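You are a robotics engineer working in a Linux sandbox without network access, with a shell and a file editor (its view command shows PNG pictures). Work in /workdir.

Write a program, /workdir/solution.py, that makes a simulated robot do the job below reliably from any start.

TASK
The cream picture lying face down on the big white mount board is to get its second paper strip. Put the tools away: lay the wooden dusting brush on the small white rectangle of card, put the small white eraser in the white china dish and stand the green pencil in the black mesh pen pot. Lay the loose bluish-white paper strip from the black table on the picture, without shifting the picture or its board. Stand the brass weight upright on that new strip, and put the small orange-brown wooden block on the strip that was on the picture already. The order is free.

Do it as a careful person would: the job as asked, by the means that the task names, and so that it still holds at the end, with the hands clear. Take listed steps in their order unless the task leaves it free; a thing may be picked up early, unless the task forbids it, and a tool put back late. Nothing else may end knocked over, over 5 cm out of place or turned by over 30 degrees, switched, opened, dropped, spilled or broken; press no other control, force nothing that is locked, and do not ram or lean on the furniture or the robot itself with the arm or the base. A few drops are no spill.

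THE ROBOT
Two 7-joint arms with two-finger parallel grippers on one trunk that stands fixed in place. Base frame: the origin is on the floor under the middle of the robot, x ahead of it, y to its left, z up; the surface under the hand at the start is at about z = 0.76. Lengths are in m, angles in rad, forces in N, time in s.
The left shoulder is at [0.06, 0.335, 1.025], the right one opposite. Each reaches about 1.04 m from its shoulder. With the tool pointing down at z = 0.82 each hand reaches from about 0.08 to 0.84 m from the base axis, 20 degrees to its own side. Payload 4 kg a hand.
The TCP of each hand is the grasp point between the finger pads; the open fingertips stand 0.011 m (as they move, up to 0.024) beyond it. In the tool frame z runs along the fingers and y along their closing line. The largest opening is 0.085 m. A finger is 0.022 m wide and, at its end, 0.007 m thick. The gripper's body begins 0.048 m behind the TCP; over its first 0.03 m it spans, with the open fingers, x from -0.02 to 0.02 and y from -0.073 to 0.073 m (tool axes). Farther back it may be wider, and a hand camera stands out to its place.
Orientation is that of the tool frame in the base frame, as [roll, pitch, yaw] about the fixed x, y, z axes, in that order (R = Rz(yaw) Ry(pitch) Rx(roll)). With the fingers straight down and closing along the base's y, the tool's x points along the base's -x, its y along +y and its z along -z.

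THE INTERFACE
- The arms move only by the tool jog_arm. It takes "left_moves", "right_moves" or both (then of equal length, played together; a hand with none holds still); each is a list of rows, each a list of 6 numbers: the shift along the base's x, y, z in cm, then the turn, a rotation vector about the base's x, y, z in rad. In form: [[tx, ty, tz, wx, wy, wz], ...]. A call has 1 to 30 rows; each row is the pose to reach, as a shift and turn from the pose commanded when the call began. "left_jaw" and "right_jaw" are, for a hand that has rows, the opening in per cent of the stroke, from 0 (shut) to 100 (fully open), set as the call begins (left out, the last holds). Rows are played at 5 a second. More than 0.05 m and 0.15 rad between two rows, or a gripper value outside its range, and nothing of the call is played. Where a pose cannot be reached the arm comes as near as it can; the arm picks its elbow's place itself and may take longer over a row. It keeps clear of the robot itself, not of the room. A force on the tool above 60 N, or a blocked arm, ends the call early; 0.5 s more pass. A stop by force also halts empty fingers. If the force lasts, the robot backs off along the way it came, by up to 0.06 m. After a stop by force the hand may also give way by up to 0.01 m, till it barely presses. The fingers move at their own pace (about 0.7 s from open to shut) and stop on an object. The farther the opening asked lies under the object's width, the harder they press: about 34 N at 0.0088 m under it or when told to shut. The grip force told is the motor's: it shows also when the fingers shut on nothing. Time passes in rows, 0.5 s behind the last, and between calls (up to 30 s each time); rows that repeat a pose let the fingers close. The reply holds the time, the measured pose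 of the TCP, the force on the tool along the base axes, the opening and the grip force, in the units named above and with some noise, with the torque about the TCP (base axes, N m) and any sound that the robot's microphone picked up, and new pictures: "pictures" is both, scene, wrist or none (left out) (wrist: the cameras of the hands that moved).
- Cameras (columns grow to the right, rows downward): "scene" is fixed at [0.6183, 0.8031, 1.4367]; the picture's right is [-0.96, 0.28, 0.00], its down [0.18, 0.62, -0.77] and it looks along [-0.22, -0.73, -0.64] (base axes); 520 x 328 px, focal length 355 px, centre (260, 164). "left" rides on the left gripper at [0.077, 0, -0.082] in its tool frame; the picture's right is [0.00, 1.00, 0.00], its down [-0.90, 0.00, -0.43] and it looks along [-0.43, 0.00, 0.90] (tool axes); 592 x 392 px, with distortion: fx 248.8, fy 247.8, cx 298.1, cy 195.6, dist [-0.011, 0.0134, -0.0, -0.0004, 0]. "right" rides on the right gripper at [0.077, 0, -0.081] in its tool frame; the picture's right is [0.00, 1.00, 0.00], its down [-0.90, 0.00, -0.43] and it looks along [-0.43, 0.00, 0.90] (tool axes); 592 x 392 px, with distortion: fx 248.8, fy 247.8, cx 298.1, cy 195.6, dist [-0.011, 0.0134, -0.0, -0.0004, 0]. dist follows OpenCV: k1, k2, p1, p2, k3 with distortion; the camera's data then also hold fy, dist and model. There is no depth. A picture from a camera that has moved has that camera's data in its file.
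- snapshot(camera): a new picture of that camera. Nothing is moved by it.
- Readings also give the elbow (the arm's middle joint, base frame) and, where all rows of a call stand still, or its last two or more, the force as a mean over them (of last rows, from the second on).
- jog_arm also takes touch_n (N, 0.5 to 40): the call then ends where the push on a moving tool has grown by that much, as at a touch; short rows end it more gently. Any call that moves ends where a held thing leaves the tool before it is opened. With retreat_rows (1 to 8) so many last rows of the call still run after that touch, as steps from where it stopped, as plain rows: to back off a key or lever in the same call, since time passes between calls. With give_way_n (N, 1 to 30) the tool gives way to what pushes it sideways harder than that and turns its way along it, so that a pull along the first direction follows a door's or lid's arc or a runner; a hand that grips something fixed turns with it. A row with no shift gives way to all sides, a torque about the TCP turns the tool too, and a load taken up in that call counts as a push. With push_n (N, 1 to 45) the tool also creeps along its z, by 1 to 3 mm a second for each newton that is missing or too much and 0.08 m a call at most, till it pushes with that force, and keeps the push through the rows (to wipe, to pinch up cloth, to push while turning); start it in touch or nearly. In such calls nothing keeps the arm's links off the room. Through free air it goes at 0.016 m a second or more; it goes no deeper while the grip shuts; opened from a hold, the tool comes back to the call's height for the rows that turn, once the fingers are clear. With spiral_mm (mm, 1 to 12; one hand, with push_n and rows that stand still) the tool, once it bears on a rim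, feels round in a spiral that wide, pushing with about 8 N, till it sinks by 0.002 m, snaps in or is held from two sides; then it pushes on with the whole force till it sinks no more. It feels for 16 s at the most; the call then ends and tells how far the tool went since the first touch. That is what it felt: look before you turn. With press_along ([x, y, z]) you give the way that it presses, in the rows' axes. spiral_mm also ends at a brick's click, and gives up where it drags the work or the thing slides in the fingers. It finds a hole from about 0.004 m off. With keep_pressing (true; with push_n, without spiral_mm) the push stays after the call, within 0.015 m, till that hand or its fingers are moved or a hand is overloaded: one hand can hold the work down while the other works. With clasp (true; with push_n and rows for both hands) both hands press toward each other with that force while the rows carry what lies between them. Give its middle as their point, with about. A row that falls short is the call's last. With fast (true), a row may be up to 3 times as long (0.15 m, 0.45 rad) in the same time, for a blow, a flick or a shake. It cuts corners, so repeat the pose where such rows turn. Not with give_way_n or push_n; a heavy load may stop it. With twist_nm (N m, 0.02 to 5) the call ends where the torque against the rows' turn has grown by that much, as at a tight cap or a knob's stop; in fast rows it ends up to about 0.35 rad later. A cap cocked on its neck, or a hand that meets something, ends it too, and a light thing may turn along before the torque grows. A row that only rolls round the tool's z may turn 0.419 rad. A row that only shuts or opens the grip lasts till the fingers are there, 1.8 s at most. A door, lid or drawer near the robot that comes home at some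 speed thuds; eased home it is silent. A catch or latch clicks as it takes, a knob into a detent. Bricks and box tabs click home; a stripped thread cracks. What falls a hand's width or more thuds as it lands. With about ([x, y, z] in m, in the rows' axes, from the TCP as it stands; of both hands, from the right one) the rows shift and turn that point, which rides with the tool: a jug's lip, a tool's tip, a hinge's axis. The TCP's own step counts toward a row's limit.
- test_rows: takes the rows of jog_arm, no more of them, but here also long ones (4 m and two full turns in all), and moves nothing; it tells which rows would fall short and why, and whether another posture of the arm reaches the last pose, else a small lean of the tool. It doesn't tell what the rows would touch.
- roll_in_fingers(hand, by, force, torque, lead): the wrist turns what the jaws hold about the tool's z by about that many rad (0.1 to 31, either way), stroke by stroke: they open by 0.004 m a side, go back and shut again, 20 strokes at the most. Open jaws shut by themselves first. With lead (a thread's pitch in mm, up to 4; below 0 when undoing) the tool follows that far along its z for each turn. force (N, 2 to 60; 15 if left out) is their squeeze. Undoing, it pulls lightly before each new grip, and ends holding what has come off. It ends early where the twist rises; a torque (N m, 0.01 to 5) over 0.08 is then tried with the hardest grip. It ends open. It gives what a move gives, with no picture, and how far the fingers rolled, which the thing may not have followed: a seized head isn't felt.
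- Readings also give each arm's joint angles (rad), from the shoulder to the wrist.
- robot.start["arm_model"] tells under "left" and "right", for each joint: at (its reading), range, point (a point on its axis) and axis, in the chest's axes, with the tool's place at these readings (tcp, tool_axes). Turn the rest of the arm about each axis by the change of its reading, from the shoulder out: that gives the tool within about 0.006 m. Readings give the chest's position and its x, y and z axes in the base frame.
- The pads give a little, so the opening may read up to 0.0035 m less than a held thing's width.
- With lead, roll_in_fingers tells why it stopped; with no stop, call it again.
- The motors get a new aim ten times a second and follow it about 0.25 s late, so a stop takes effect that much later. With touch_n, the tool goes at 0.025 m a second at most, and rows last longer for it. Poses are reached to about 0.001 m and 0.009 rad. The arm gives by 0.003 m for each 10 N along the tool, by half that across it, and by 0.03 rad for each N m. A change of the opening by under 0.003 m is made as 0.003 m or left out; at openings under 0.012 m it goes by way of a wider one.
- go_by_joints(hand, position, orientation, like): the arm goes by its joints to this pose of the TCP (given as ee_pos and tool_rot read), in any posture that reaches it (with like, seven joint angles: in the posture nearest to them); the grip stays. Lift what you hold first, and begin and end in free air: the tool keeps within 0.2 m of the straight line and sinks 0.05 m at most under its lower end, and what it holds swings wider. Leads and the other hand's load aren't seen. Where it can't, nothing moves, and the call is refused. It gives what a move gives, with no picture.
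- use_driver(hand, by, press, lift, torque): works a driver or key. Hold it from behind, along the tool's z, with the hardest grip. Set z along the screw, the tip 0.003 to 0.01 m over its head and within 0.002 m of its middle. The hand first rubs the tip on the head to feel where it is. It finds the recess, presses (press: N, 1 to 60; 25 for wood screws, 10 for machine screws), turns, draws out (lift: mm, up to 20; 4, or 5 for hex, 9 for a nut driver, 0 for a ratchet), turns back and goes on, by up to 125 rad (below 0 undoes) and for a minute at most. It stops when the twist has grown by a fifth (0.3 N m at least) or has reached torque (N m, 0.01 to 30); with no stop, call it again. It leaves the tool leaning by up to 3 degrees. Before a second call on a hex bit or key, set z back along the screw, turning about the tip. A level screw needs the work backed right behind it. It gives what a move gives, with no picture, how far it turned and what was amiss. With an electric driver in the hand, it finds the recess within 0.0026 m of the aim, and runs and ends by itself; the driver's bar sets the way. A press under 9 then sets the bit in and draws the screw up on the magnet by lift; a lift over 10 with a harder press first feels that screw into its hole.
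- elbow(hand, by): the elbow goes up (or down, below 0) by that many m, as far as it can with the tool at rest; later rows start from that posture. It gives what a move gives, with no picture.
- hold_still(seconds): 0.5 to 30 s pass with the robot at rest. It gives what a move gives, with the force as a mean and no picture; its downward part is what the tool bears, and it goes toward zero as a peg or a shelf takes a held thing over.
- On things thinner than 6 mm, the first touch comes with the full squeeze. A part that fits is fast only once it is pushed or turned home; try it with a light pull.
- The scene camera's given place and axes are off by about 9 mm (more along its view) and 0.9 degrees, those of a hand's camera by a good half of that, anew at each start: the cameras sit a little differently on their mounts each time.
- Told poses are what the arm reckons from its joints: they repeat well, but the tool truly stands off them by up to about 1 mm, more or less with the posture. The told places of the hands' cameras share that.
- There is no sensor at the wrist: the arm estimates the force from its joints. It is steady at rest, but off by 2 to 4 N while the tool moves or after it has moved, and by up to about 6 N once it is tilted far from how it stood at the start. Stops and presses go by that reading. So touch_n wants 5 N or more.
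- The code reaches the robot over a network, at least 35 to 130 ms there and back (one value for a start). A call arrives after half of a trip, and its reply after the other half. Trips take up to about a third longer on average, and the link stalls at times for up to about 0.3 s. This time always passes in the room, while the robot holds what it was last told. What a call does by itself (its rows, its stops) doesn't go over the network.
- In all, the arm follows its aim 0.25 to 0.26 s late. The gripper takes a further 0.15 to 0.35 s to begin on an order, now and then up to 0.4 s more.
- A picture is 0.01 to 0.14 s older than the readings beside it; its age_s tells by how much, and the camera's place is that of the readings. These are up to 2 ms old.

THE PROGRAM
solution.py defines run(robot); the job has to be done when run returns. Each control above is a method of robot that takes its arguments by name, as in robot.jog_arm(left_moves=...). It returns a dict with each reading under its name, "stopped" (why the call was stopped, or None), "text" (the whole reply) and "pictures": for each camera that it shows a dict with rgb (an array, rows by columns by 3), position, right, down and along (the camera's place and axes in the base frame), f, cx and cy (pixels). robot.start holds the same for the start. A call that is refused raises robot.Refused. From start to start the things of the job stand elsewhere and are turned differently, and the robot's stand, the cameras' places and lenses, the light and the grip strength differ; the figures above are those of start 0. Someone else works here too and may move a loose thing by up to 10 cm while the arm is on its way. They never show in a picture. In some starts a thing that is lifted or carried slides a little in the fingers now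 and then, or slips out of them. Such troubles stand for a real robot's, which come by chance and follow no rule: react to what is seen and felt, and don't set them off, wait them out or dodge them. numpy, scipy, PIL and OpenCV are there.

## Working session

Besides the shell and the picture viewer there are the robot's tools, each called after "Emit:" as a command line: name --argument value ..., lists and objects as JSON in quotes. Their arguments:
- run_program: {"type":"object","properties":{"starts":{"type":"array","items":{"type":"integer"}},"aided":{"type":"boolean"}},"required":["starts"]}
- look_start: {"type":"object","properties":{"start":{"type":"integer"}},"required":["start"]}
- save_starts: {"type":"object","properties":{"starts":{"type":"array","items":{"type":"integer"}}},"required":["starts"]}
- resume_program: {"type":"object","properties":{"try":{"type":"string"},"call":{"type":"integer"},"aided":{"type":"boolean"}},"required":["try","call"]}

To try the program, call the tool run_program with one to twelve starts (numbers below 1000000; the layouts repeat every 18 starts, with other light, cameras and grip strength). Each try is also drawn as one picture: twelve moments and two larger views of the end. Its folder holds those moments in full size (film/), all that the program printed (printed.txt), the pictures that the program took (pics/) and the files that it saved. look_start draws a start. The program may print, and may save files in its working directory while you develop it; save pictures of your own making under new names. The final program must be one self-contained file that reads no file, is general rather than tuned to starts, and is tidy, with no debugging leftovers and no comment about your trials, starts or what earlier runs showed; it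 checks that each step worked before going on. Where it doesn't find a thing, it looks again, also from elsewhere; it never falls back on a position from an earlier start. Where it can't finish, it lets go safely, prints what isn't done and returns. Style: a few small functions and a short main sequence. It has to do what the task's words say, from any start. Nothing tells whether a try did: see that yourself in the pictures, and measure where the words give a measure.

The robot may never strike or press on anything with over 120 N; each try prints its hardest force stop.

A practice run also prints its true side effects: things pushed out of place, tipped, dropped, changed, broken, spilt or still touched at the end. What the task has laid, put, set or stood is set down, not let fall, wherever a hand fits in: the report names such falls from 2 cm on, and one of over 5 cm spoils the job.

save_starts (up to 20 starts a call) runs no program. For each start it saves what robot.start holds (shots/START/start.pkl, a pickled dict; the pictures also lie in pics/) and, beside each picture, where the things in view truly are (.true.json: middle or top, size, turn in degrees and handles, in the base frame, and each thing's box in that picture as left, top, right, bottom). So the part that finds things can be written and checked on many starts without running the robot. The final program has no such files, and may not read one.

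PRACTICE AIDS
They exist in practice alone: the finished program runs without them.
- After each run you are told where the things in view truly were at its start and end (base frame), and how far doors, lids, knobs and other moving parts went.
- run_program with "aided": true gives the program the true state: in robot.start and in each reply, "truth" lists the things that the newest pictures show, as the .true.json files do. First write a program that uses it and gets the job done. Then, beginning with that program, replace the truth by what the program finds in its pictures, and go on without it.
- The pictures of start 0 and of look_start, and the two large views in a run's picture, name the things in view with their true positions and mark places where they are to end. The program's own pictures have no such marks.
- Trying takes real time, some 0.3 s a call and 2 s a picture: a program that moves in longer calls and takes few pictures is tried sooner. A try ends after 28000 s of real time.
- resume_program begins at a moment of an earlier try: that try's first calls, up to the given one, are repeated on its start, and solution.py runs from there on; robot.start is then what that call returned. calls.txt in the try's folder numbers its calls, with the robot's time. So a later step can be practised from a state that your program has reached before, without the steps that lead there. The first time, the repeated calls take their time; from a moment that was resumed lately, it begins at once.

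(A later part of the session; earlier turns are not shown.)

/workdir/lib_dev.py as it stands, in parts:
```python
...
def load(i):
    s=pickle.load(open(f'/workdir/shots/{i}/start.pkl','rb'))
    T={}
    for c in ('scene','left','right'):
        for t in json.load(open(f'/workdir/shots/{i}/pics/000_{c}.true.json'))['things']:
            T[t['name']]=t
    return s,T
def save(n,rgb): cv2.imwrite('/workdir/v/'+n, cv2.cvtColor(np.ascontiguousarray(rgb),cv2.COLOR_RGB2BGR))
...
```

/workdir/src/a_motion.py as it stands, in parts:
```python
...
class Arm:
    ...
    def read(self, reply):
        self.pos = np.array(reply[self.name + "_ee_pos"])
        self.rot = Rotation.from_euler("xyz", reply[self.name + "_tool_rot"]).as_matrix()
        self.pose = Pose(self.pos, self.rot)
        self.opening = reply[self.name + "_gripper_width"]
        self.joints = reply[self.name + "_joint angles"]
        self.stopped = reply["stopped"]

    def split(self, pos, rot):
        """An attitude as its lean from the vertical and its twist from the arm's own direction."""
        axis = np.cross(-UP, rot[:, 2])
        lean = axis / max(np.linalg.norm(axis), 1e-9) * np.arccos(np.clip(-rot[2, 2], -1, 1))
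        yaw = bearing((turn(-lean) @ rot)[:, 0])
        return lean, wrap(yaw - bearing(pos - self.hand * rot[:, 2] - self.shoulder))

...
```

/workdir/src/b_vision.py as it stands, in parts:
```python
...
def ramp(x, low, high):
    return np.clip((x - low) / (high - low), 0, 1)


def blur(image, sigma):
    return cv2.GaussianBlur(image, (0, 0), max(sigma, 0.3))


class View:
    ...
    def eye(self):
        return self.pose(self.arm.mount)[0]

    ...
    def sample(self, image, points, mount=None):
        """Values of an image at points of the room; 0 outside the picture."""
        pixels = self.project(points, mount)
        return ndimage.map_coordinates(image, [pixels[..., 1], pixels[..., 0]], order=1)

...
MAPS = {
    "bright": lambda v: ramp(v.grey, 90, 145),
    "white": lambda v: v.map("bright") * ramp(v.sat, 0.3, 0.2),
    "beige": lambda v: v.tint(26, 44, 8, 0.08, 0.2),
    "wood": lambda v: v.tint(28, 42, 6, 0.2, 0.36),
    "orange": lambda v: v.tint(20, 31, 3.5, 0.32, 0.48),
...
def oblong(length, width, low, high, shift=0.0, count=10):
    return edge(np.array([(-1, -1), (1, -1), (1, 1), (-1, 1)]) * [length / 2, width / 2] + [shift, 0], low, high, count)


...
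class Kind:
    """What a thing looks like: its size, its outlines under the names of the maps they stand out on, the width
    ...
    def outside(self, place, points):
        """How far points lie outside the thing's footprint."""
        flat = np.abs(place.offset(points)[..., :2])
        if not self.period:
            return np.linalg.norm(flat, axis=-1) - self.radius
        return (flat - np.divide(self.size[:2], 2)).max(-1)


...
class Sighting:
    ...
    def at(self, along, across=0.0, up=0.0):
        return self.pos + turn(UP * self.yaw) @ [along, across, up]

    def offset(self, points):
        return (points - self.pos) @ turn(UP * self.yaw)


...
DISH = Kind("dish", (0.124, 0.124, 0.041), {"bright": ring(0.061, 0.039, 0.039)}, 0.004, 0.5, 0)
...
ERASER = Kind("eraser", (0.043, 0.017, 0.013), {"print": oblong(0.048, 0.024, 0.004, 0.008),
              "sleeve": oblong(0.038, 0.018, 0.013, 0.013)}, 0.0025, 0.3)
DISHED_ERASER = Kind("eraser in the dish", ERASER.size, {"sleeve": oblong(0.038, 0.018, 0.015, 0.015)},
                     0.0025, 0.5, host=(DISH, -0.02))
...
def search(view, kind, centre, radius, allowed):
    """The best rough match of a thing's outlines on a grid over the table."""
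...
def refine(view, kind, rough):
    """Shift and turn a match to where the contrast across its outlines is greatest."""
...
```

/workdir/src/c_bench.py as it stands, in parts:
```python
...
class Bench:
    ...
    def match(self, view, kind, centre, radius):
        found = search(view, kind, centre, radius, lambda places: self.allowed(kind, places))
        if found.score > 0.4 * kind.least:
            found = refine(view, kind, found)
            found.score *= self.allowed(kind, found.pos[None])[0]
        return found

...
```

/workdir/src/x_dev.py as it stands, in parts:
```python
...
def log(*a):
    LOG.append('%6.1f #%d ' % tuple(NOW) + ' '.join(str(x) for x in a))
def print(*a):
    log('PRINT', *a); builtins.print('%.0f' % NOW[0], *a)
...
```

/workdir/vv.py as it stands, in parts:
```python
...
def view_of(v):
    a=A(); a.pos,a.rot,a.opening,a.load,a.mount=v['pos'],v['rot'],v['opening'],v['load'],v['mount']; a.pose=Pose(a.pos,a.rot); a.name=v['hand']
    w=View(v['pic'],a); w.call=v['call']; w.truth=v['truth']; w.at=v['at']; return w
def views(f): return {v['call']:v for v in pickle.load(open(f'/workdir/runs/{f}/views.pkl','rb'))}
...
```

View /workdir/v/m.png

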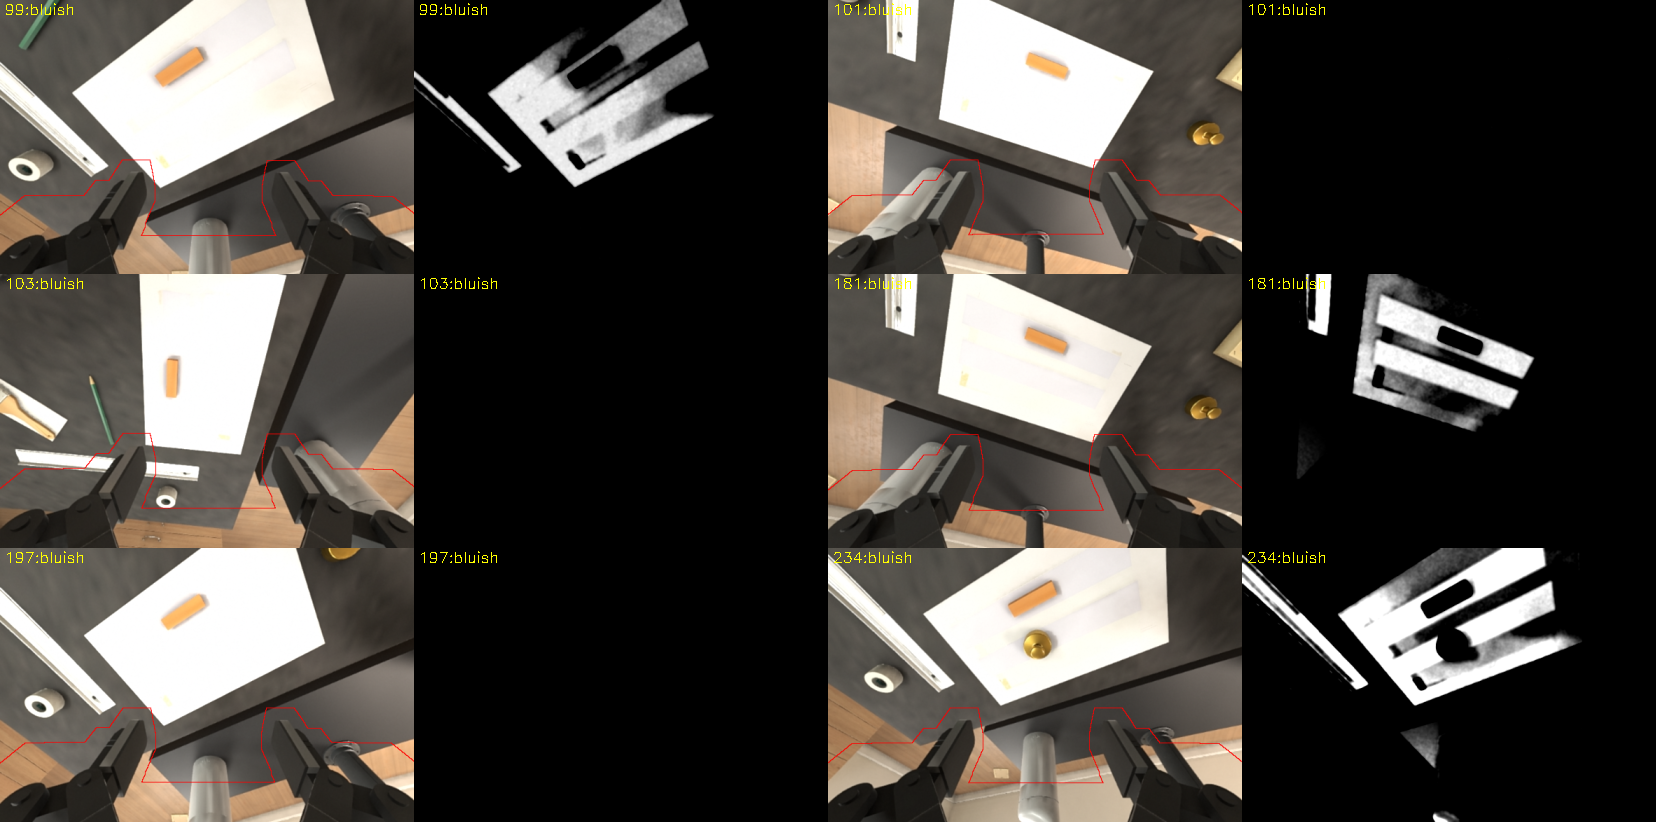

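```bash
cd /workdir && cat > tx.py <<'E'
import sys,pickle,re,numpy as np
from vv import *
for f in sys.argv[1:]:
    V=views(f); T={}
    for l in open(f'/workdir/runs/{f}/log.txt'):
        m=re.match(r'\s*([\d.]+) #(\d+)',l)
        if m: T[int(m[2])]=float(m[1])
    print(f)
    for c,v in V.items():
        rgb=v['pic']['rgb'].astype(float); g=rgb.mean(2)
        w=view_of(v); s=''
        if 'board' in v['at']:
            p,y=v['at']['board']; S=Sighting(p,y)
            pts=np.array([S.at(a,b) for a in np.linspace(-.14,.14,15) for b in np.linspace(-.08,.08,9)])
            ok=w.sample(w.clear,pts)>0.99
            if ok.sum()>20:
                col=np.array([w.sample(rgb[...,k],pts)[ok] for k in range(3)])
                s='board n%d med %s clip %s'%(ok.sum(),np.median(col,1).round(),(col>252).mean(1).round(2))
        print(c,T.get(c),v['hand'][0],'h%.2f'%(w.eye[2]-.76),'mean %.0f med %.0f lin %.3f clip %.2f'%(g.mean(),np.median(g),((g/255)**2.2).mean(),(g>252).mean()),s)
E
python3 tx.py 024_start42; python3 - <<'E'
import pickle
v=pickle.load(open('/workdir/runs/024_start42/views.pkl','rb'))[5]; print({k:x for k,x in v['pic'].items() if k!='rgb'})
E
```

```text
024_start42
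3 None r h0.40 mean 94 med 60 lin 0.191 clip 0.00 
5 None r h0.40 mean 72 med 52 lin 0.112 clip 0.00 
8 None l h0.40 mean 101 med 77 lin 0.212 clip 0.07 
10 27.5 l h0.40 mean 98 med 83 lin 0.178 clip 0.08 
13 None r h0.36 mean 90 med 55 lin 0.183 clip 0.00 board n135 med [229. 217. 198.] clip [0. 0. 0.]
16 46.2 l h0.30 mean 117 med 75 lin 0.298 clip 0.08 board n133 med [254. 251. 240.] clip [0.56 0.49 0.12]
18 65.1 l h0.25 mean 132 med 111 lin 0.351 clip 0.13 board n88 med [255. 255. 244.] clip [0.73 0.66 0.1 ]
20 67.0 l h0.16 mean 145 med 125 lin 0.416 clip 0.16 board n53 med [254. 253. 235.] clip [0.58 0.53 0.09]
25 78.2 l h0.12 mean 91 med 75 lin 0.167 clip 0.05 
32 88.1 l h0.30 mean 93 med 81 lin 0.168 clip 0.07 
34 89.0 l h0.30 mean 87 med 74 lin 0.151 clip 0.06 
37 96.8 r h0.27 mean 103 med 58 lin 0.249 clip 0.00 board n100 med [240. 229. 208.] clip [0.01 0.   0.  ]
39 98.6 r h0.17 mean 132 med 84 lin 0.369 clip 0.00 board n80 med [236. 226. 204.] clip [0. 0. 0.]
45 111.7 r h0.16 mean 79 med 67 lin 0.121 clip 0.00 
54 123.6 r h0.29 mean 80 med 61 lin 0.123 clip 0.00 
57 129.1 l h0.26 mean 102 med 74 lin 0.227 clip 0.06 board n92 med [255. 255. 246.] clip [0.87 0.77 0.  ]
59 130.9 l h0.17 mean 87 med 70 lin 0.158 clip 0.09 
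64 139.9 l h0.13 mean 154 med 173 lin 0.461 clip 0.23 board n55 med [255. 254. 253.] clip [0.64 0.56 0.53]
72 152.1 l h0.29 mean 128 med 93 lin 0.336 clip 0.22 board n135 med [255. 255. 255.] clip [0.99 0.94 0.81]
74 156.5 l h0.36 mean 114 med 81 lin 0.277 clip 0.17 board n135 med [255. 255. 255.] clip [0.98 0.93 0.87]
76 164.4 l h0.36 mean 111 med 79 lin 0.265 clip 0.12 board n135 med [255. 255. 253.] clip [0.79 0.73 0.55]
78 172.1 l h0.26 mean 114 med 78 lin 0.283 clip 0.18 board n56 med [255. 255. 255.] clip [0.98 0.96 0.93]
80 174.1 l h0.15 mean 110 med 73 lin 0.268 clip 0.15 
99 213.8 l h0.29 mean 125 med 85 lin 0.335 clip 0.15 board n133 med [255. 255. 251.] clip [0.83 0.66 0.41]
101 217.2 l h0.35 mean 126 med 91 lin 0.320 clip 0.20 board n135 med [255. 255. 255.] clip [0.98 0.95 0.9 ]
103 223.2 l h0.35 mean 119 med 86 lin 0.291 clip 0.18 board n135 med [255. 255. 255.] clip [0.99 0.94 0.85]
106 230.4 r h0.27 mean 73 med 55 lin 0.104 clip 0.00 
108 233.2 r h0.33 mean 82 med 52 lin 0.139 clip 0.00 
110 237.6 r h0.33 mean 90 med 67 lin 0.156 clip 0.00 board n135 med [231. 221. 206.] clip [0. 0. 0.]
112 239.7 r h0.40 mean 102 med 66 lin 0.225 clip 0.00 board n88 med [234. 223. 207.] clip [0. 0. 0.]
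114 241.9 r h0.40 mean 73 med 53 lin 0.114 clip 0.00 
117 247.8 l h0.40 mean 105 med 81 lin 0.221 clip 0.10 board n85 med [255. 255. 255.] clip [0.8  0.74 0.67]
119 250.0 l h0.40 mean 91 med 76 lin 0.152 clip 0.05 
121 252.6 l h0.29 mean 128 med 90 lin 0.323 clip 0.17 board n123 med [255. 255. 255.] clip [0.92 0.8  0.63]
123 254.5 l h0.30 mean 109 med 84 lin 0.237 clip 0.09 
125 257.8 l h0.30 mean 92 med 81 lin 0.149 clip 0.03 
127 261.5 l h0.29 mean 117 med 80 lin 0.296 clip 0.09 board n134 med [255. 254. 246.] clip [0.67 0.57 0.04]
129 264.0 l h0.30 mean 111 med 79 lin 0.264 clip 0.16 board n71 med [255. 255. 255.] clip [0.89 0.86 0.76]
131 267.4 l h0.30 mean 94 med 83 lin 0.160 clip 0.05 
134 275.5 r h0.29 mean 89 med 54 lin 0.174 clip 0.00 board n59 med [209. 199. 186.] clip [0. 0. 0.]
136 277.3 r h0.30 mean 120 med 71 lin 0.302 clip 0.00 board n73 med [241. 230. 213.] clip [0.01 0.   0.  ]
138 280.9 r h0.30 mean 69 med 51 lin 0.102 clip 0.00 
140 285.6 r h0.29 mean 73 med 63 lin 0.096 clip 0.00 
142 287.5 r h0.30 mean 103 med 63 lin 0.215 clip 0.00 
144 290.8 r h0.30 mean 87 med 58 lin 0.166 clip 0.00 
147 300.0 l h0.26 mean 116 med 69 lin 0.297 clip 0.07 board n75 med [254. 250. 241.] clip [0.79 0.32 0.  ]
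149 301.9 l h0.16 mean 132 med 75 lin 0.375 clip 0.21 board n33 med [255. 255. 252.] clip [1.   0.97 0.45]
156 323.3 r h0.29 mean 80 med 60 lin 0.119 clip 0.00 
161 332.2 r h0.29 mean 81 med 60 lin 0.124 clip 0.00 
169 350.2 l h0.33 mean 106 med 75 lin 0.234 clip 0.04 
171 352.6 l h0.33 mean 91 med 78 lin 0.162 clip 0.06 
174 357.0 r h0.32 mean 85 med 65 lin 0.138 clip 0.00 
177 362.1 l h0.32 mean 113 med 82 lin 0.274 clip 0.12 board n135 med [255. 255. 251.] clip [0.76 0.68 0.42]
179 363.5 l h0.32 mean 128 med 93 lin 0.336 clip 0.23 board n134 med [255. 255. 255.] clip [0.97 0.93 0.88]
181 367.0 l h0.35 mean 112 med 76 lin 0.269 clip 0.04 board n135 med [255. 251. 244.] clip [0.73 0.45 0.  ]
184 376.3 r h0.32 mean 96 med 60 lin 0.195 clip 0.00 board n65 med [215. 205. 190.] clip [0. 0. 0.]
186 378.7 r h0.17 mean 81 med 61 lin 0.139 clip 0.00 
197 399.6 l h0.32 mean 131 med 97 lin 0.347 clip 0.24 board n134 med [255. 255. 255.] clip [1.   0.97 0.95]
199 403.1 l h0.35 mean 122 med 86 lin 0.305 clip 0.19 board n135 med [255. 255. 255.] clip [1.   0.94 0.88]
201 409.0 l h0.35 mean 119 med 86 lin 0.289 clip 0.18 board n135 med [255. 255. 255.] clip [0.99 0.93 0.84]
204 416.1 r h0.40 mean 88 med 57 lin 0.168 clip 0.00 board n87 med [204. 194. 182.] clip [0. 0. 0.]
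206 418.1 r h0.40 mean 76 med 55 lin 0.124 clip 0.00 
209 423.9 l h0.40 mean 112 med 89 lin 0.243 clip 0.11 board n84 med [255. 255. 255.] clip [0.9  0.79 0.74]
211 426.0 l h0.40 mean 86 med 72 lin 0.139 clip 0.04 
213 428.3 l h0.32 mean 116 med 80 lin 0.272 clip 0.04 board n131 med [249. 243. 234.] clip [0.44 0.22 0.02]
216 434.4 r h0.34 mean 93 med 55 lin 0.192 clip 0.00 board n100 med [213. 203. 188.] clip [0. 0. 0.]
219 445.2 l h0.32 mean 91 med 73 lin 0.170 clip 0.06 board n71 med [255. 254. 251.] clip [0.8  0.66 0.41]
221 447.6 l h0.17 mean 88 med 69 lin 0.172 clip 0.04 
226 457.1 l h0.13 mean 190 med 241 lin 0.648 clip 0.31 board n85 med [255. 252. 243.] clip [0.76 0.49 0.18]
234 467.9 l h0.30 mean 127 med 93 lin 0.325 clip 0.07 board n131 med [254. 249. 239.] clip [0.56 0.4  0.02]
236 470.9 l h0.33 mean 99 med 71 lin 0.204 clip 0.01 
{'position': array([0.3742, 0.1507, 1.0596]), 'right': array([-9.775e-01,  2.109e-01, -7.000e-04]), 'down': array([0.2042, 0.9474, 0.2464]), 'along': array([ 0.0526,  0.2407, -0.9692]), 'f': 248.8, 'cx': 298.1, 'cy': 195.6, 'fy': 247.8, 'dist': array([-0.011 ,  0.0134, -0.    , -0.0004,  0.    ]), 'model': 'radial', 'age_s': 0.081}
```

```bash
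cd /workdir && cat > tx2.py <<'E'
import sys,glob,os,pickle,re,numpy as np
from vv import *
seen={}
for f in sorted(glob.glob('/workdir/runs/*_start*/views.pkl')):
    seen[int(f.split('start')[1].split('/')[0])]=f.split('/')[-2]
for s,f in sorted(seen.items()):
    try: V=views(f)
    except Exception as e: continue
    R={'left':[],'right':[]}
    for c,v in V.items():
        if 'board' not in v['at']: continue
        rgb=v['pic']['rgb'].astype(float)
        w=view_of(v)
        if w.eye[2]<0.76+0.24: continue
        p,y=v['at']['board']; S=Sighting(p,y)
        pts=np.array([S.at(a,b) for a in np.linspace(-.14,.14,15) for b in np.linspace(-.08,.08,9)])
        ok=w.sample(w.clear,pts)>0.99
        if ok.sum()>60:
            col=np.array([w.sample(rgb[...,k],pts)[ok] for k in range(3)])
            R[v['hand']].append([*np.median(col,1),(col[1]>251).mean()])
    print(s,f,*['%s n%d %s clip %.2f max %.2f |'%(h[0],len(r),np.median(r,0)[:3].round(),np.median(r,0)[3],np.max(r,0)[3]) for h,r in R.items() if r])
E
time python3 tx2.py
```

```text
0 009_start0 l n6 [237. 230. 227.] clip 0.00 max 0.54 | r n2 [205. 196. 196.] clip 0.00 max 0.00 |
1 010_start1 l n9 [221. 225. 232.] clip 0.00 max 0.93 | r n1 [226. 221. 221.] clip 0.00 max 0.00 |
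2 010_start2 l n8 [222. 227. 241.] clip 0.00 max 0.04 | r n1 [208. 237. 255.] clip 0.02 max 0.02 |
3 010_start3 l n11 [212. 216. 222.] clip 0.00 max 0.01 | r n2 [208. 221. 232.] clip 0.00 max 0.00 |
4 023_start4 l n11 [220. 223. 224.] clip 0.00 max 0.44 | r n2 [195. 194. 182.] clip 0.00 max 0.00 |
5 010_start5 l n9 [234. 226. 216.] clip 0.00 max 0.00 | r n3 [234. 227. 222.] clip 0.00 max 0.02 |
6 010_start6 l n7 [242. 230. 227.] clip 0.00 max 0.45 | r n2 [209. 199. 190.] clip 0.00 max 0.00 |
7 013_start7 l n14 [217. 218. 220.] clip 0.00 max 0.00 | r n1 [230. 237. 241.] clip 0.10 max 0.10 |
8 009_start8 l n9 [221. 220. 216.] clip 0.00 max 0.00 | r n2 [218. 210. 210.] clip 0.00 max 0.00 |
9 013_start9 l n15 [253. 240. 226.] clip 0.00 max 0.44 | r n2 [190. 181. 170.] clip 0.00 max 0.00 |
10 013_start10 l n10 [186. 180. 183.] clip 0.00 max 0.00 | r n3 [222. 217. 219.] clip 0.00 max 0.19 |
11 013_start11 l n12 [215. 214. 208.] clip 0.00 max 0.18 | r n2 [226. 209. 198.] clip 0.00 max 0.01 |
12 016_start12 l n16 [213. 208. 211.] clip 0.00 max 0.03 | r n2 [254. 253. 247.] clip 0.61 max 0.66 |
13 016_start13 l n14 [243. 245. 246.] clip 0.27 max 0.77 | r n2 [227. 235. 237.] clip 0.00 max 0.00 |
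14 015_start14 l n19 [236. 236. 232.] clip 0.00 max 0.75 | r n1 [207. 211. 212.] clip 0.00 max 0.00 |
15 016_start15 l n17 [220. 217. 222.] clip 0.00 max 0.00 | r n1 [222. 226. 232.] clip 0.00 max 0.00 |
16 023_start16 l n13 [227. 230. 227.] clip 0.00 max 0.78 | r n2 [233. 220. 209.] clip 0.00 max 0.00 |
18 017_start18 l n9 [225. 228. 235.] clip 0.00 max 0.34 | r n2 [232. 238. 244.] clip 0.26 max 0.52 |
19 017_start19 l n12 [199. 190. 183.] clip 0.00 max 0.00 | r n3 [228. 222. 211.] clip 0.00 max 0.58 |
20 023_start20 l n10 [223. 231. 240.] clip 0.00 max 0.23 | r n1 [155. 161. 164.] clip 0.00 max 0.00 |
21 018_start21 l n12 [213. 213. 208.] clip 0.00 max 0.00 | r n2 [217. 205. 194.] clip 0.00 max 0.00 |
23 023_start23 l n12 [214. 203. 198.] clip 0.00 max 0.00 | r n2 [244. 238. 234.] clip 0.23 max 0.46 |
42 024_start42 l n24 [255. 255. 254.] clip 0.77 max 0.97 | r n8 [230. 219. 202.] clip 0.00 max 0.00 |
44 024_start44 l n14 [219. 217. 220.] clip 0.00 max 0.07 | r n2 [204. 209. 212.] clip 0.00 max 0.00 |
47 024_start47 l n12 [231. 227. 220.] clip 0.00 max 0.37 | r n2 [228. 226. 220.] clip 0.00 max 0.00 |
49 024_start49 l n21 [215. 212. 210.] clip 0.00 max 0.00 | r n5 [220. 217. 214.] clip 0.00 max 0.00 |
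50 024_start50 l n12 [237. 236. 246.] clip 0.00 max 0.58 | r n1 [255. 255. 254.] clip 0.77 max 0.77 |
53 024_start53 l n12 [233. 221. 222.] clip 0.00 max 0.04 | r n4 [194. 192. 195.] clip 0.00 max 0.00 |
real	0m59.850s
user	0m59.061s
sys	0m0.774s
```

```bash
cd /workdir && python3 vv.py 4 0.7 024_start49 3:bright 5:bright 47:bright 85:sleeve 181:sleeve 183:sleeve && cp v/m.png v/m2.png
```

```text
(no output)
```

View /workdir/v/m2.png

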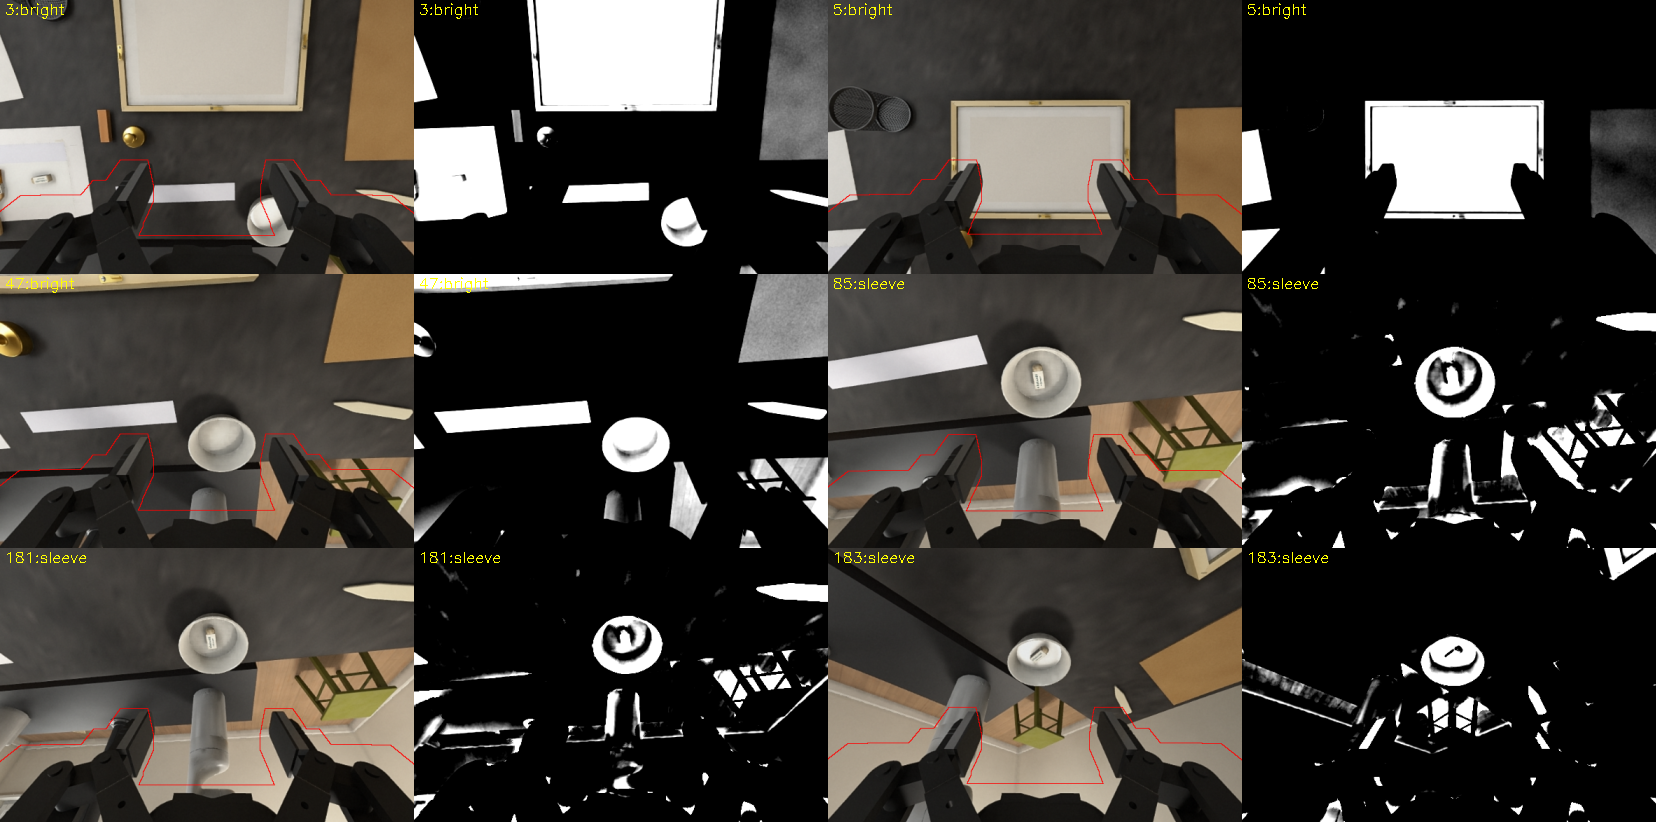

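```bash
cd /workdir && cat tp.py | head -30; cat > td.py <<'E'
# collect views of the dish, with / without the eraser
import sys,glob,pickle,numpy as np
from vv import *
out=[]
seen={}
for f in sorted(glob.glob('/workdir/runs/*_start*/views.pkl')):
    seen.setdefault(int(f.split('start')[1].split('/')[0]),[]).append(f.split('/')[-2])
for s,fs in sorted(seen.items()):
  for f in fs[-2:]:
    try: V=views(f)
    except Exception: continue
    n=[0,0]
    for c,v in V.items():
        t=v['truth']
        if 'dish' not in v['at'] or 'eraser' not in t or 'white china dish' not in t or v['load']: continue
        d=np.array(t['white china dish']['centre']); e=np.array(t['eraser']['centre'])
        inside=np.linalg.norm((d-e)[:2])<0.04
        p=v['pic']; dist=np.linalg.norm(p['position']-d)
        if dist>0.48 or (p['position']-d)[2]/dist<0.7: continue
        w=view_of(v)
        if w.sample(w.clear,d[None]+np.array([[.03,0,0],[-.03,0,0],[0,.03,0],[0,-.03,0]])).min()<0.99: continue
        if n[inside.item()]>=4: continue
        n[inside.item()]+=1
        out.append((f,c,inside,v))
print(len(out),sum(o[2] for o in out))
pickle.dump(out,open('/tmp/dish.pkl','wb'))
E
time python3 td.py
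```

```text
import sys,types,time,numpy as np
from lib_dev import load
M=types.ModuleType('M'); sys.modules['M']=M
exec(''.join(open('src/'+f).read() for f in('a_motion.py','b_vision.py','c_bench.py','d_jobs.py')),M.__dict__)
from M import *
NAMES={BOARD:'white mount board',CARD:'mount board offcut',STRIP:'paper strip',OLD_STRIP:"picture's paper strip",DISH:'white china dish',POT:'pen pot',WEIGHT:'brass paper weight',BLOCK:'pine offcut',PENCIL:'green pencil',ERASER:'eraser',BRUSH:'flat dusting brush'}
def true(T,k):
    t=T[NAMES[k]]; p=np.r_[t['centre'][:2],0.76]
    if 'own_corners' in t: c=np.array(t['own_corners']); return Sighting(p,bearing(c[1]-c[0]))
    return Sighting(p,np.radians(t['yaw'])+(np.pi/2 if k is CARD else 0))
def bench_of(i):
    s,T=load(i)
    class Rb: start=s
    b=Bench(Rb); b.at={k:true(T,k) for k in NAMES}
    c=np.array(T['white mount board']['centre'])+[0.289,-0.489,0]; solid=(abs(GRID[...,0]-c[0])<0.132)&(abs(GRID[...,1]-c[1])<0.197)
    b.clutter=(ndimage.distance_transform_edt(~solid)-0.5)*CELL
    return b
def pitch(r): return np.arctan2(r[2,0],-r[2,2])
if __name__=='__main__':
  for i in map(int,sys.argv[1:]):
    b=bench_of(i); o=[]; t=time.time()
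    for j in JOBS:
        if j.thing is STRIP: f=b.at[OLD_STRIP]; al,ac,_=f.offset(b.at[BOARD].pos); b.at[NEW_STRIP]=Sighting(f.at(al,np.copysign(.072,ac)),f.yaw); continue
        try:
            p=choose(b,j,0); a=b.frame(j.thing)@p.pick; g=b.frame(j.home)@p.rest@p.grip
            gap=b.clearance(a.place(hand_points(p.hold.opening)),j.thing).min()
            o.append('%s %s c%.1f h%d p%.2f/%.2f g%d'%(j.thing.name[:3],p.arm.name[0],p.cost,j.holds.index(p.hold),pitch(a.rot),pitch(g.rot),gap*1000)+(' T%.1f'%p.pick.rot[2,1] if abs(p.pick.rot[2,1])>.01 else ''))
            r=b.frame(j.home)@p.rest; b.at[j.thing]=Sighting(np.r_[r.pos[:2],.76],bearing(r.rot[:,0]))
        except Setback as e: o.append('!!'+j.thing.name); b.at.pop(j.thing)
    print(i,' | '.join(o),'%.0fs'%(time.time()-t))
88 81
real	0m14.325s
user	0m13.781s
sys	0m0.528s
```

```bash
cd /workdir && cat > td.py <<'E'
import sys,glob,pickle,numpy as np
from vv import *
out=[]
seen={}
for f in sorted(glob.glob('/workdir/runs/*_start*/views.pkl')):
    seen.setdefault(int(f.split('start')[1].split('/')[0]),[]).append(f.split('/')[-2])
for s,fs in sorted(seen.items()):
  for f in fs[-2:]:
    try: V=views(f)
    except Exception: continue
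    n=[0,0]; last=V[max(V)]
    if 'dish' not in last['at']: continue
    d=last['at']['dish'][0]+[0,0,0.02]
    for c,v in V.items():
        t=v['truth']
        if v['load']: continue
        inside='eraser' in t and bool(np.linalg.norm((d-t['eraser']['centre'])[:2])<0.04)
        p=v['pic']; dist=np.linalg.norm(p['position']-d)
        if dist>0.52 or (p['position']-d)[2]/dist<0.7: continue
        v['mount']=V[max(k for k in V if V[k]['hand']==v['hand'])]['mount']; v['at']['dish']=last['at']['dish']
        w=view_of(v)
        if w.sample(w.clear,d[None]+np.array([[.03,0,0],[-.03,0,0],[0,.03,0],[0,-.03,0]])).min()<0.99: continue
        if n[inside]>=5: continue
        n[inside]+=1
        out.append((f,c,inside,v))
print(len(out),sum(o[2] for o in out))
pickle.dump(out,open('/tmp/dish.pkl','wb'))
ims=[]
for f,c,i,v in sorted(out,key=lambda o:o[2]):
    w=view_of(v); d=v['at']['dish'][0]
    s=np.linspace(-.07,.07,112); P=np.stack(np.meshgrid(d[0]+s,d[1]+s,[0.775],indexing='ij'),-1)[:,:,0]
    im=np.dstack([w.sample(v['pic']['rgb'][...,k].astype('f4'),P) for k in range(3)]).astype('u1').copy()
    cv2.putText(im,'%s:%d'%(f.split('start')[1],c),(1,10),0,0.35,(255,255,0),1); ims.append(im)
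while len(ims)%15: ims.append(ims[0]*0)
save('m.png',np.vstack([np.hstack(ims[i:i+15]) for i in range(0,len(ims),15)]))
E
time python3 td.py
```

```text
121 84
real	0m25.946s
user	0m25.010s
sys	0m0.438s
```

View /workdir/v/m.png

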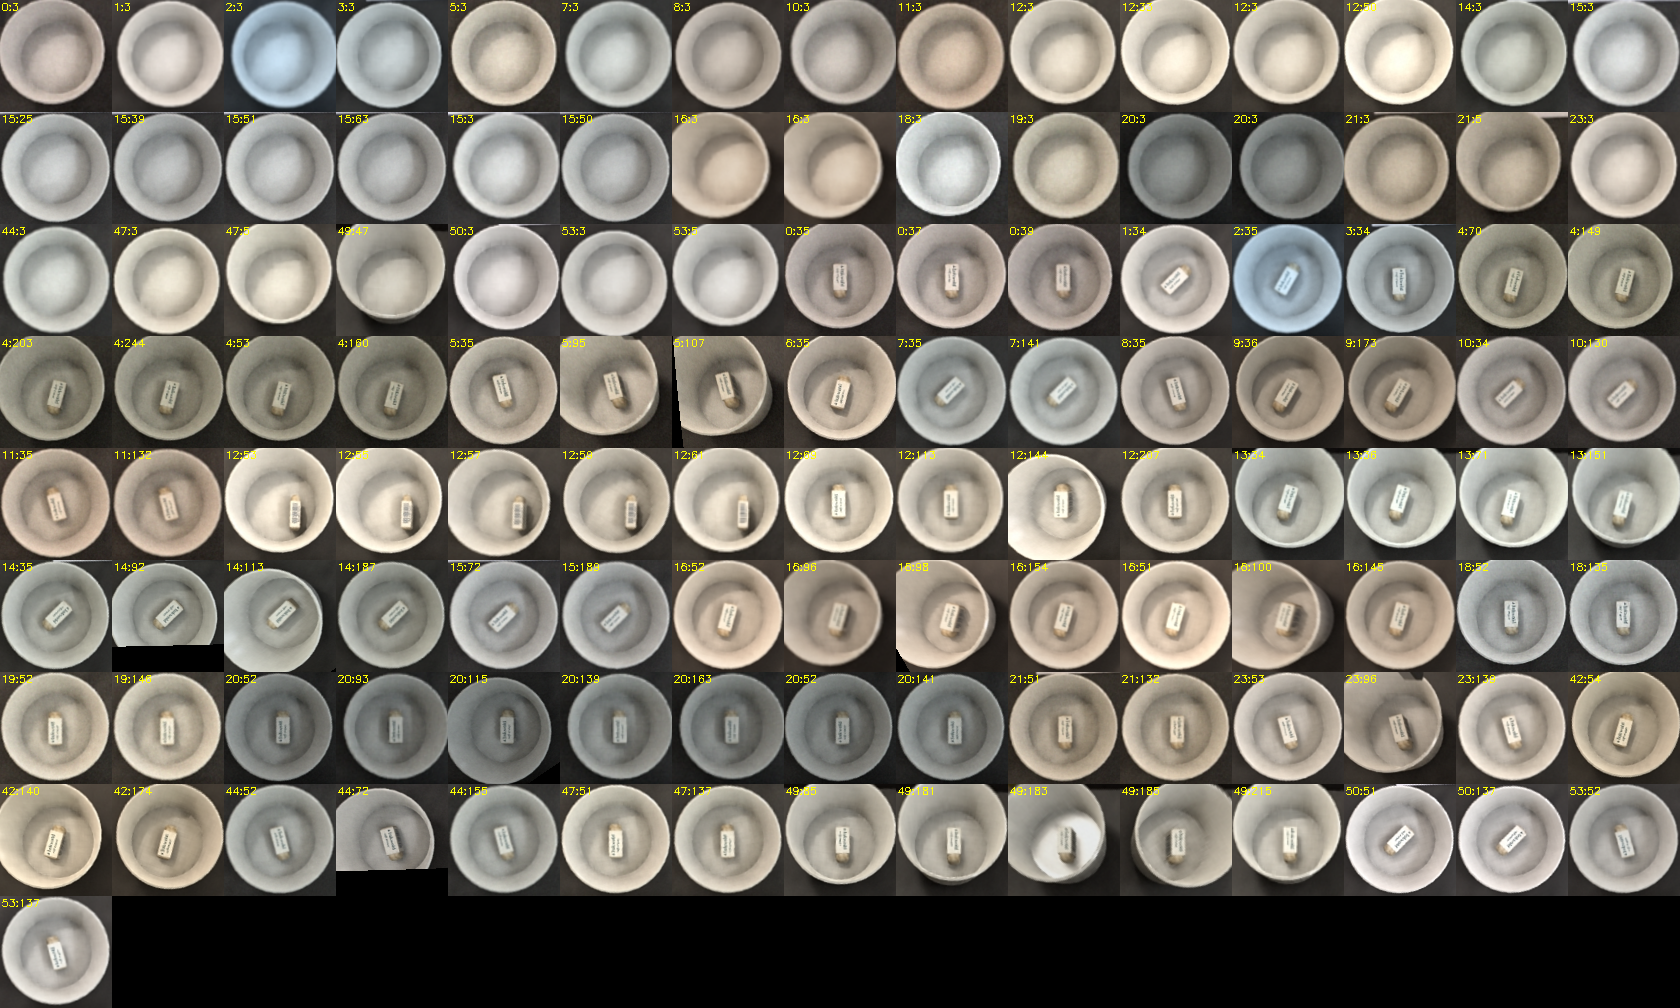

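```bash
cd /workdir && cat > td2.py <<'E'
import sys,pickle,numpy as np
from vv import *
D=pickle.load(open('/tmp/dish.pkl','rb'))
def detail(v,lo,hi,s1=0.0008,s2=0.003,s3=0.003):
    g=np.log(v.grey+20)
    return ramp(blur(np.abs(blur(g,s1/v.pixel)-blur(g,s2/v.pixel)),s3/v.pixel),lo,hi)
MAPS['d1']=lambda v:detail(v,0.008,0.035)
MAPS['d2']=lambda v:detail(v,0.015,0.05)
MAPS['d3']=lambda v:detail(v,0.01,0.04,0.001,0.004,0.002)
host=(DISH,-0.03)
K={'cur':DISHED_ERASER,
 'print':Kind('e',ERASER.size,{'print':oblong(0.048,0.024,0.008,0.012)},0.0025,0.3,host=host),
 'both':Kind('e',ERASER.size,{'print':oblong(0.048,0.024,0.008,0.012),'sleeve':oblong(0.038,0.018,0.015,0.015)},0.0025,0.3,host=host),
 'd1':Kind('e',ERASER.size,{'d1':oblong(0.052,0.03,0.012,0.012)},0.005,0.3,host=host),
 'd2':Kind('e',ERASER.size,{'d2':oblong(0.05,0.028,0.012,0.012)},0.005,0.3,host=host),
 'd3':Kind('e',ERASER.size,{'d3':oblong(0.052,0.03,0.012,0.012)},0.005,0.3,host=host),
}
R={k:[] for k in K}
for f,c,i,v in D:
    w=view_of(v); d=Sighting(*v['at']['dish'])
    for n,k in K.items():
        al=lambda P:DISH.outside(d,P)<k.host[1]
        s=refine(w,k,search(w,k,d.pos,0.06,al)); s.score*=al(s.pos[None])[0]
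        e=np.linalg.norm((s.pos-v['truth']['eraser']['centre'])[:2]) if i else 0
        R[n].append((i,s.score,e,f.split('start')[1]+':%d'%c))
for n,r in R.items():
    a=sorted([x for x in r if x[0]],key=lambda x:x[1]); b=sorted([x for x in r if not x[0]],key=lambda x:-x[1])
    print(n,'med %.2f'%a[len(a)//2][1],'worst',['%.2f %s'%(x[1],x[3]) for x in a[:7]],'| empty',['%.2f %s'%(x[1],x[3]) for x in b[:3]],'maxerr %.3f'%max(x[2] for x in a))
E
time python3 td2.py
```

```text
cur med 0.62 worst ['0.32 49:183', '0.36 49:185', '0.39 16:100', '0.40 49:181', '0.45 13:151', '0.45 12:53', '0.45 12:61'] | empty ['0.23 12:50', '0.23 12:33', '0.23 20:3'] maxerr 0.036
print med 0.37 worst ['0.28 12:61', '0.28 11:132', '0.30 16:96', '0.30 23:53', '0.30 12:113', '0.30 44:155', '0.31 44:52'] | empty ['0.22 15:51', '0.20 15:50', '0.20 12:50'] maxerr 0.022
both med 0.42 worst ['0.22 49:183', '0.29 12:61', '0.30 13:151', '0.30 49:215', '0.31 5:95', '0.32 12:57', '0.33 13:71'] | empty ['0.11 15:51', '0.10 15:50', '0.09 15:25'] maxerr 0.011
d1 med 0.55 worst ['0.26 49:183', '0.34 49:185', '0.35 12:61', '0.36 5:95', '0.36 12:57', '0.37 13:151', '0.37 49:215'] | empty ['0.27 49:47', '0.23 12:50', '0.22 12:33'] maxerr 0.029
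d2 med 0.62 worst ['0.32 49:183', '0.42 12:61', '0.44 12:57', '0.45 13:151', '0.47 12:55', '0.48 49:185', '0.49 16:100'] | empty ['0.16 49:47', '0.14 12:50', '0.14 12:33'] maxerr 0.009
d3 med 0.49 worst ['0.25 49:183', '0.31 49:185', '0.32 12:61', '0.32 12:57', '0.33 16:100', '0.33 5:95', '0.35 12:55'] | empty ['0.35 49:47', '0.29 12:50', '0.29 12:33'] maxerr 0.035
real	0m20.832s
user	0m20.578s
sys	0m0.285s
```

```bash
cd /workdir && python3 - <<'E'
s=open('td2.py').read()
a=s.index("MAPS['d1']"); b=s.index("R={k")
s=s[:a]+'''
K={}
for n,(lo,hi,s1,s2,s3,L,W,gr) in dict(a=(.02,.05,.0008,.003,.003,.05,.028,.005),b=(.025,.045,.0008,.003,.003,.05,.028,.005),c=(.015,.035,.0006,.002,.003,.05,.028,.005),d=(.02,.04,.0006,.002,.003,.048,.026,.005),e=(.02,.045,.0008,.003,.004,.05,.028,.006),f=(.02,.04,.0008,.0025,.003,.05,.028,.006)).items():
    MAPS[n]=lambda v,p=(lo,hi,s1,s2,s3):detail(v,*p)
    K[n]=Kind('e',ERASER.size,{n:oblong(L,W,0.012,0.012)},gr,0.3,host=(DISH,-0.03))
'''+s[b:]
open('td3.py','w').write(s)
E
python3 td3.py
```

```text
a med 0.64 worst ['0.34 49:183', '0.44 12:61', '0.44 12:57', '0.47 13:151', '0.49 12:55', '0.51 16:96', '0.52 49:185'] | empty ['0.13 49:47', '0.11 12:50', '0.11 12:33'] maxerr 0.010
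b med 0.66 worst ['0.35 49:183', '0.45 12:57', '0.46 12:61', '0.49 13:151', '0.50 12:55', '0.52 16:96', '0.56 49:185'] | empty ['0.13 49:47', '0.11 12:50', '0.11 12:33'] maxerr 0.010
c med 0.63 worst ['0.45 49:183', '0.45 12:61', '0.47 12:57', '0.47 16:96', '0.49 13:151', '0.52 12:55', '0.53 7:141'] | empty ['0.08 15:63', '0.07 12:50', '0.07 5:3'] maxerr 0.010
d med 0.62 worst ['0.40 16:96', '0.49 7:141', '0.49 12:61', '0.50 12:57', '0.50 13:151', '0.51 16:98', '0.52 49:183'] | empty ['0.04 53:3', '0.04 12:50', '0.04 5:3'] maxerr 0.010
e med 0.69 worst ['0.31 49:183', '0.44 12:57', '0.45 12:61', '0.47 13:151', '0.48 12:55', '0.50 49:185', '0.51 49:215'] | empty ['0.13 49:47', '0.11 12:50', '0.09 12:33'] maxerr 0.024
f med 0.66 worst ['0.39 49:183', '0.46 12:57', '0.48 12:61', '0.48 16:96', '0.50 13:151', '0.53 12:55', '0.56 7:141'] | empty ['0.08 12:50', '0.07 12:33', '0.07 5:3'] maxerr 0.011
```

```bash
cd /workdir && cat > tb.py <<'E'
import sys,pickle,numpy as np
from vv import *
for f,cs in (('024_start42',(110,112,204,216,181,99,234)),('024_start50',None),('024_start44',None),('010_start2',None)):
    V=views(f)
    for c in cs or list(V)[-14:]:
        v=V[c]; w=view_of(v); t=v['truth']
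        if 'first strip' not in v['at']: continue
        S=Sighting(*v['at']['first strip']); B=Sighting(*v['at']['board']); sg=np.sign(S.offset(B.pos)[1])
        o=[]
        for name,ac in (('old',0),('pic',sg*0.036),('pic2',sg*.115),('board',-sg*0.045)):
            pts=np.array([S.at(a,ac) for a in np.r_[np.linspace(-.12,-.07,10),np.linspace(.07,.12,10)]])
            ok=w.sample(w.clear,pts)>0.99
            if ok.sum()>8: o.append('%s %s'%(name,[int(np.median(w.sample(v['pic']['rgb'][...,k].astype('f4'),pts)[ok])) for k in range(3)]))
        if len(o)==4: print(f,c,v['hand'][0],*o)
E
python3 tb.py
```

```text
024_start42 110 r old [221, 211, 200] pic [234, 225, 203] pic2 [239, 229, 206] board [216, 205, 188]
024_start42 112 r old [217, 207, 198] pic [236, 224, 203] pic2 [240, 230, 208] board [226, 214, 195]
024_start42 204 r old [191, 183, 174] pic [207, 197, 178] pic2 [211, 202, 182] board [200, 189, 172]
024_start42 216 r old [195, 186, 178] pic [209, 199, 180] pic2 [223, 213, 192] board [206, 195, 178]
024_start42 181 l old [250, 245, 242] pic [255, 254, 240] pic2 [254, 254, 245] board [254, 250, 239]
024_start42 99 l old [253, 250, 248] pic [254, 254, 248] pic2 [254, 254, 244] board [254, 254, 254]
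024_start42 234 l old [250, 245, 242] pic [254, 252, 238] pic2 [254, 254, 245] board [254, 255, 249]
024_start50 110 l old [244, 243, 254] pic [249, 248, 254] pic2 [248, 247, 252] board [251, 251, 254]
024_start50 140 l old [228, 228, 243] pic [233, 233, 239] pic2 [233, 233, 239] board [237, 236, 243]
024_start50 142 l old [230, 230, 245] pic [236, 236, 242] pic2 [236, 235, 242] board [239, 238, 246]
024_start50 144 l old [217, 217, 231] pic [222, 222, 228] pic2 [223, 223, 229] board [226, 224, 231]
024_start44 127 l old [218, 217, 226] pic [224, 223, 222] pic2 [226, 225, 223] board [225, 222, 223]
024_start44 158 l old [208, 207, 215] pic [214, 214, 213] pic2 [212, 209, 207] board [216, 213, 214]
024_start44 160 l old [204, 203, 212] pic [210, 210, 209] pic2 [212, 211, 210] board [211, 209, 209]
024_start44 162 l old [207, 207, 215] pic [216, 216, 215] pic2 [215, 215, 213] board [215, 213, 214]
010_start2 92 l old [223, 228, 248] pic [229, 234, 243] pic2 [217, 220, 223] board [234, 239, 250]
010_start2 109 l old [223, 228, 248] pic [229, 233, 243] pic2 [223, 228, 237] board [235, 240, 251]
010_start2 111 l old [237, 243, 254] pic [244, 250, 254] pic2 [241, 248, 254] board [241, 246, 252]
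```

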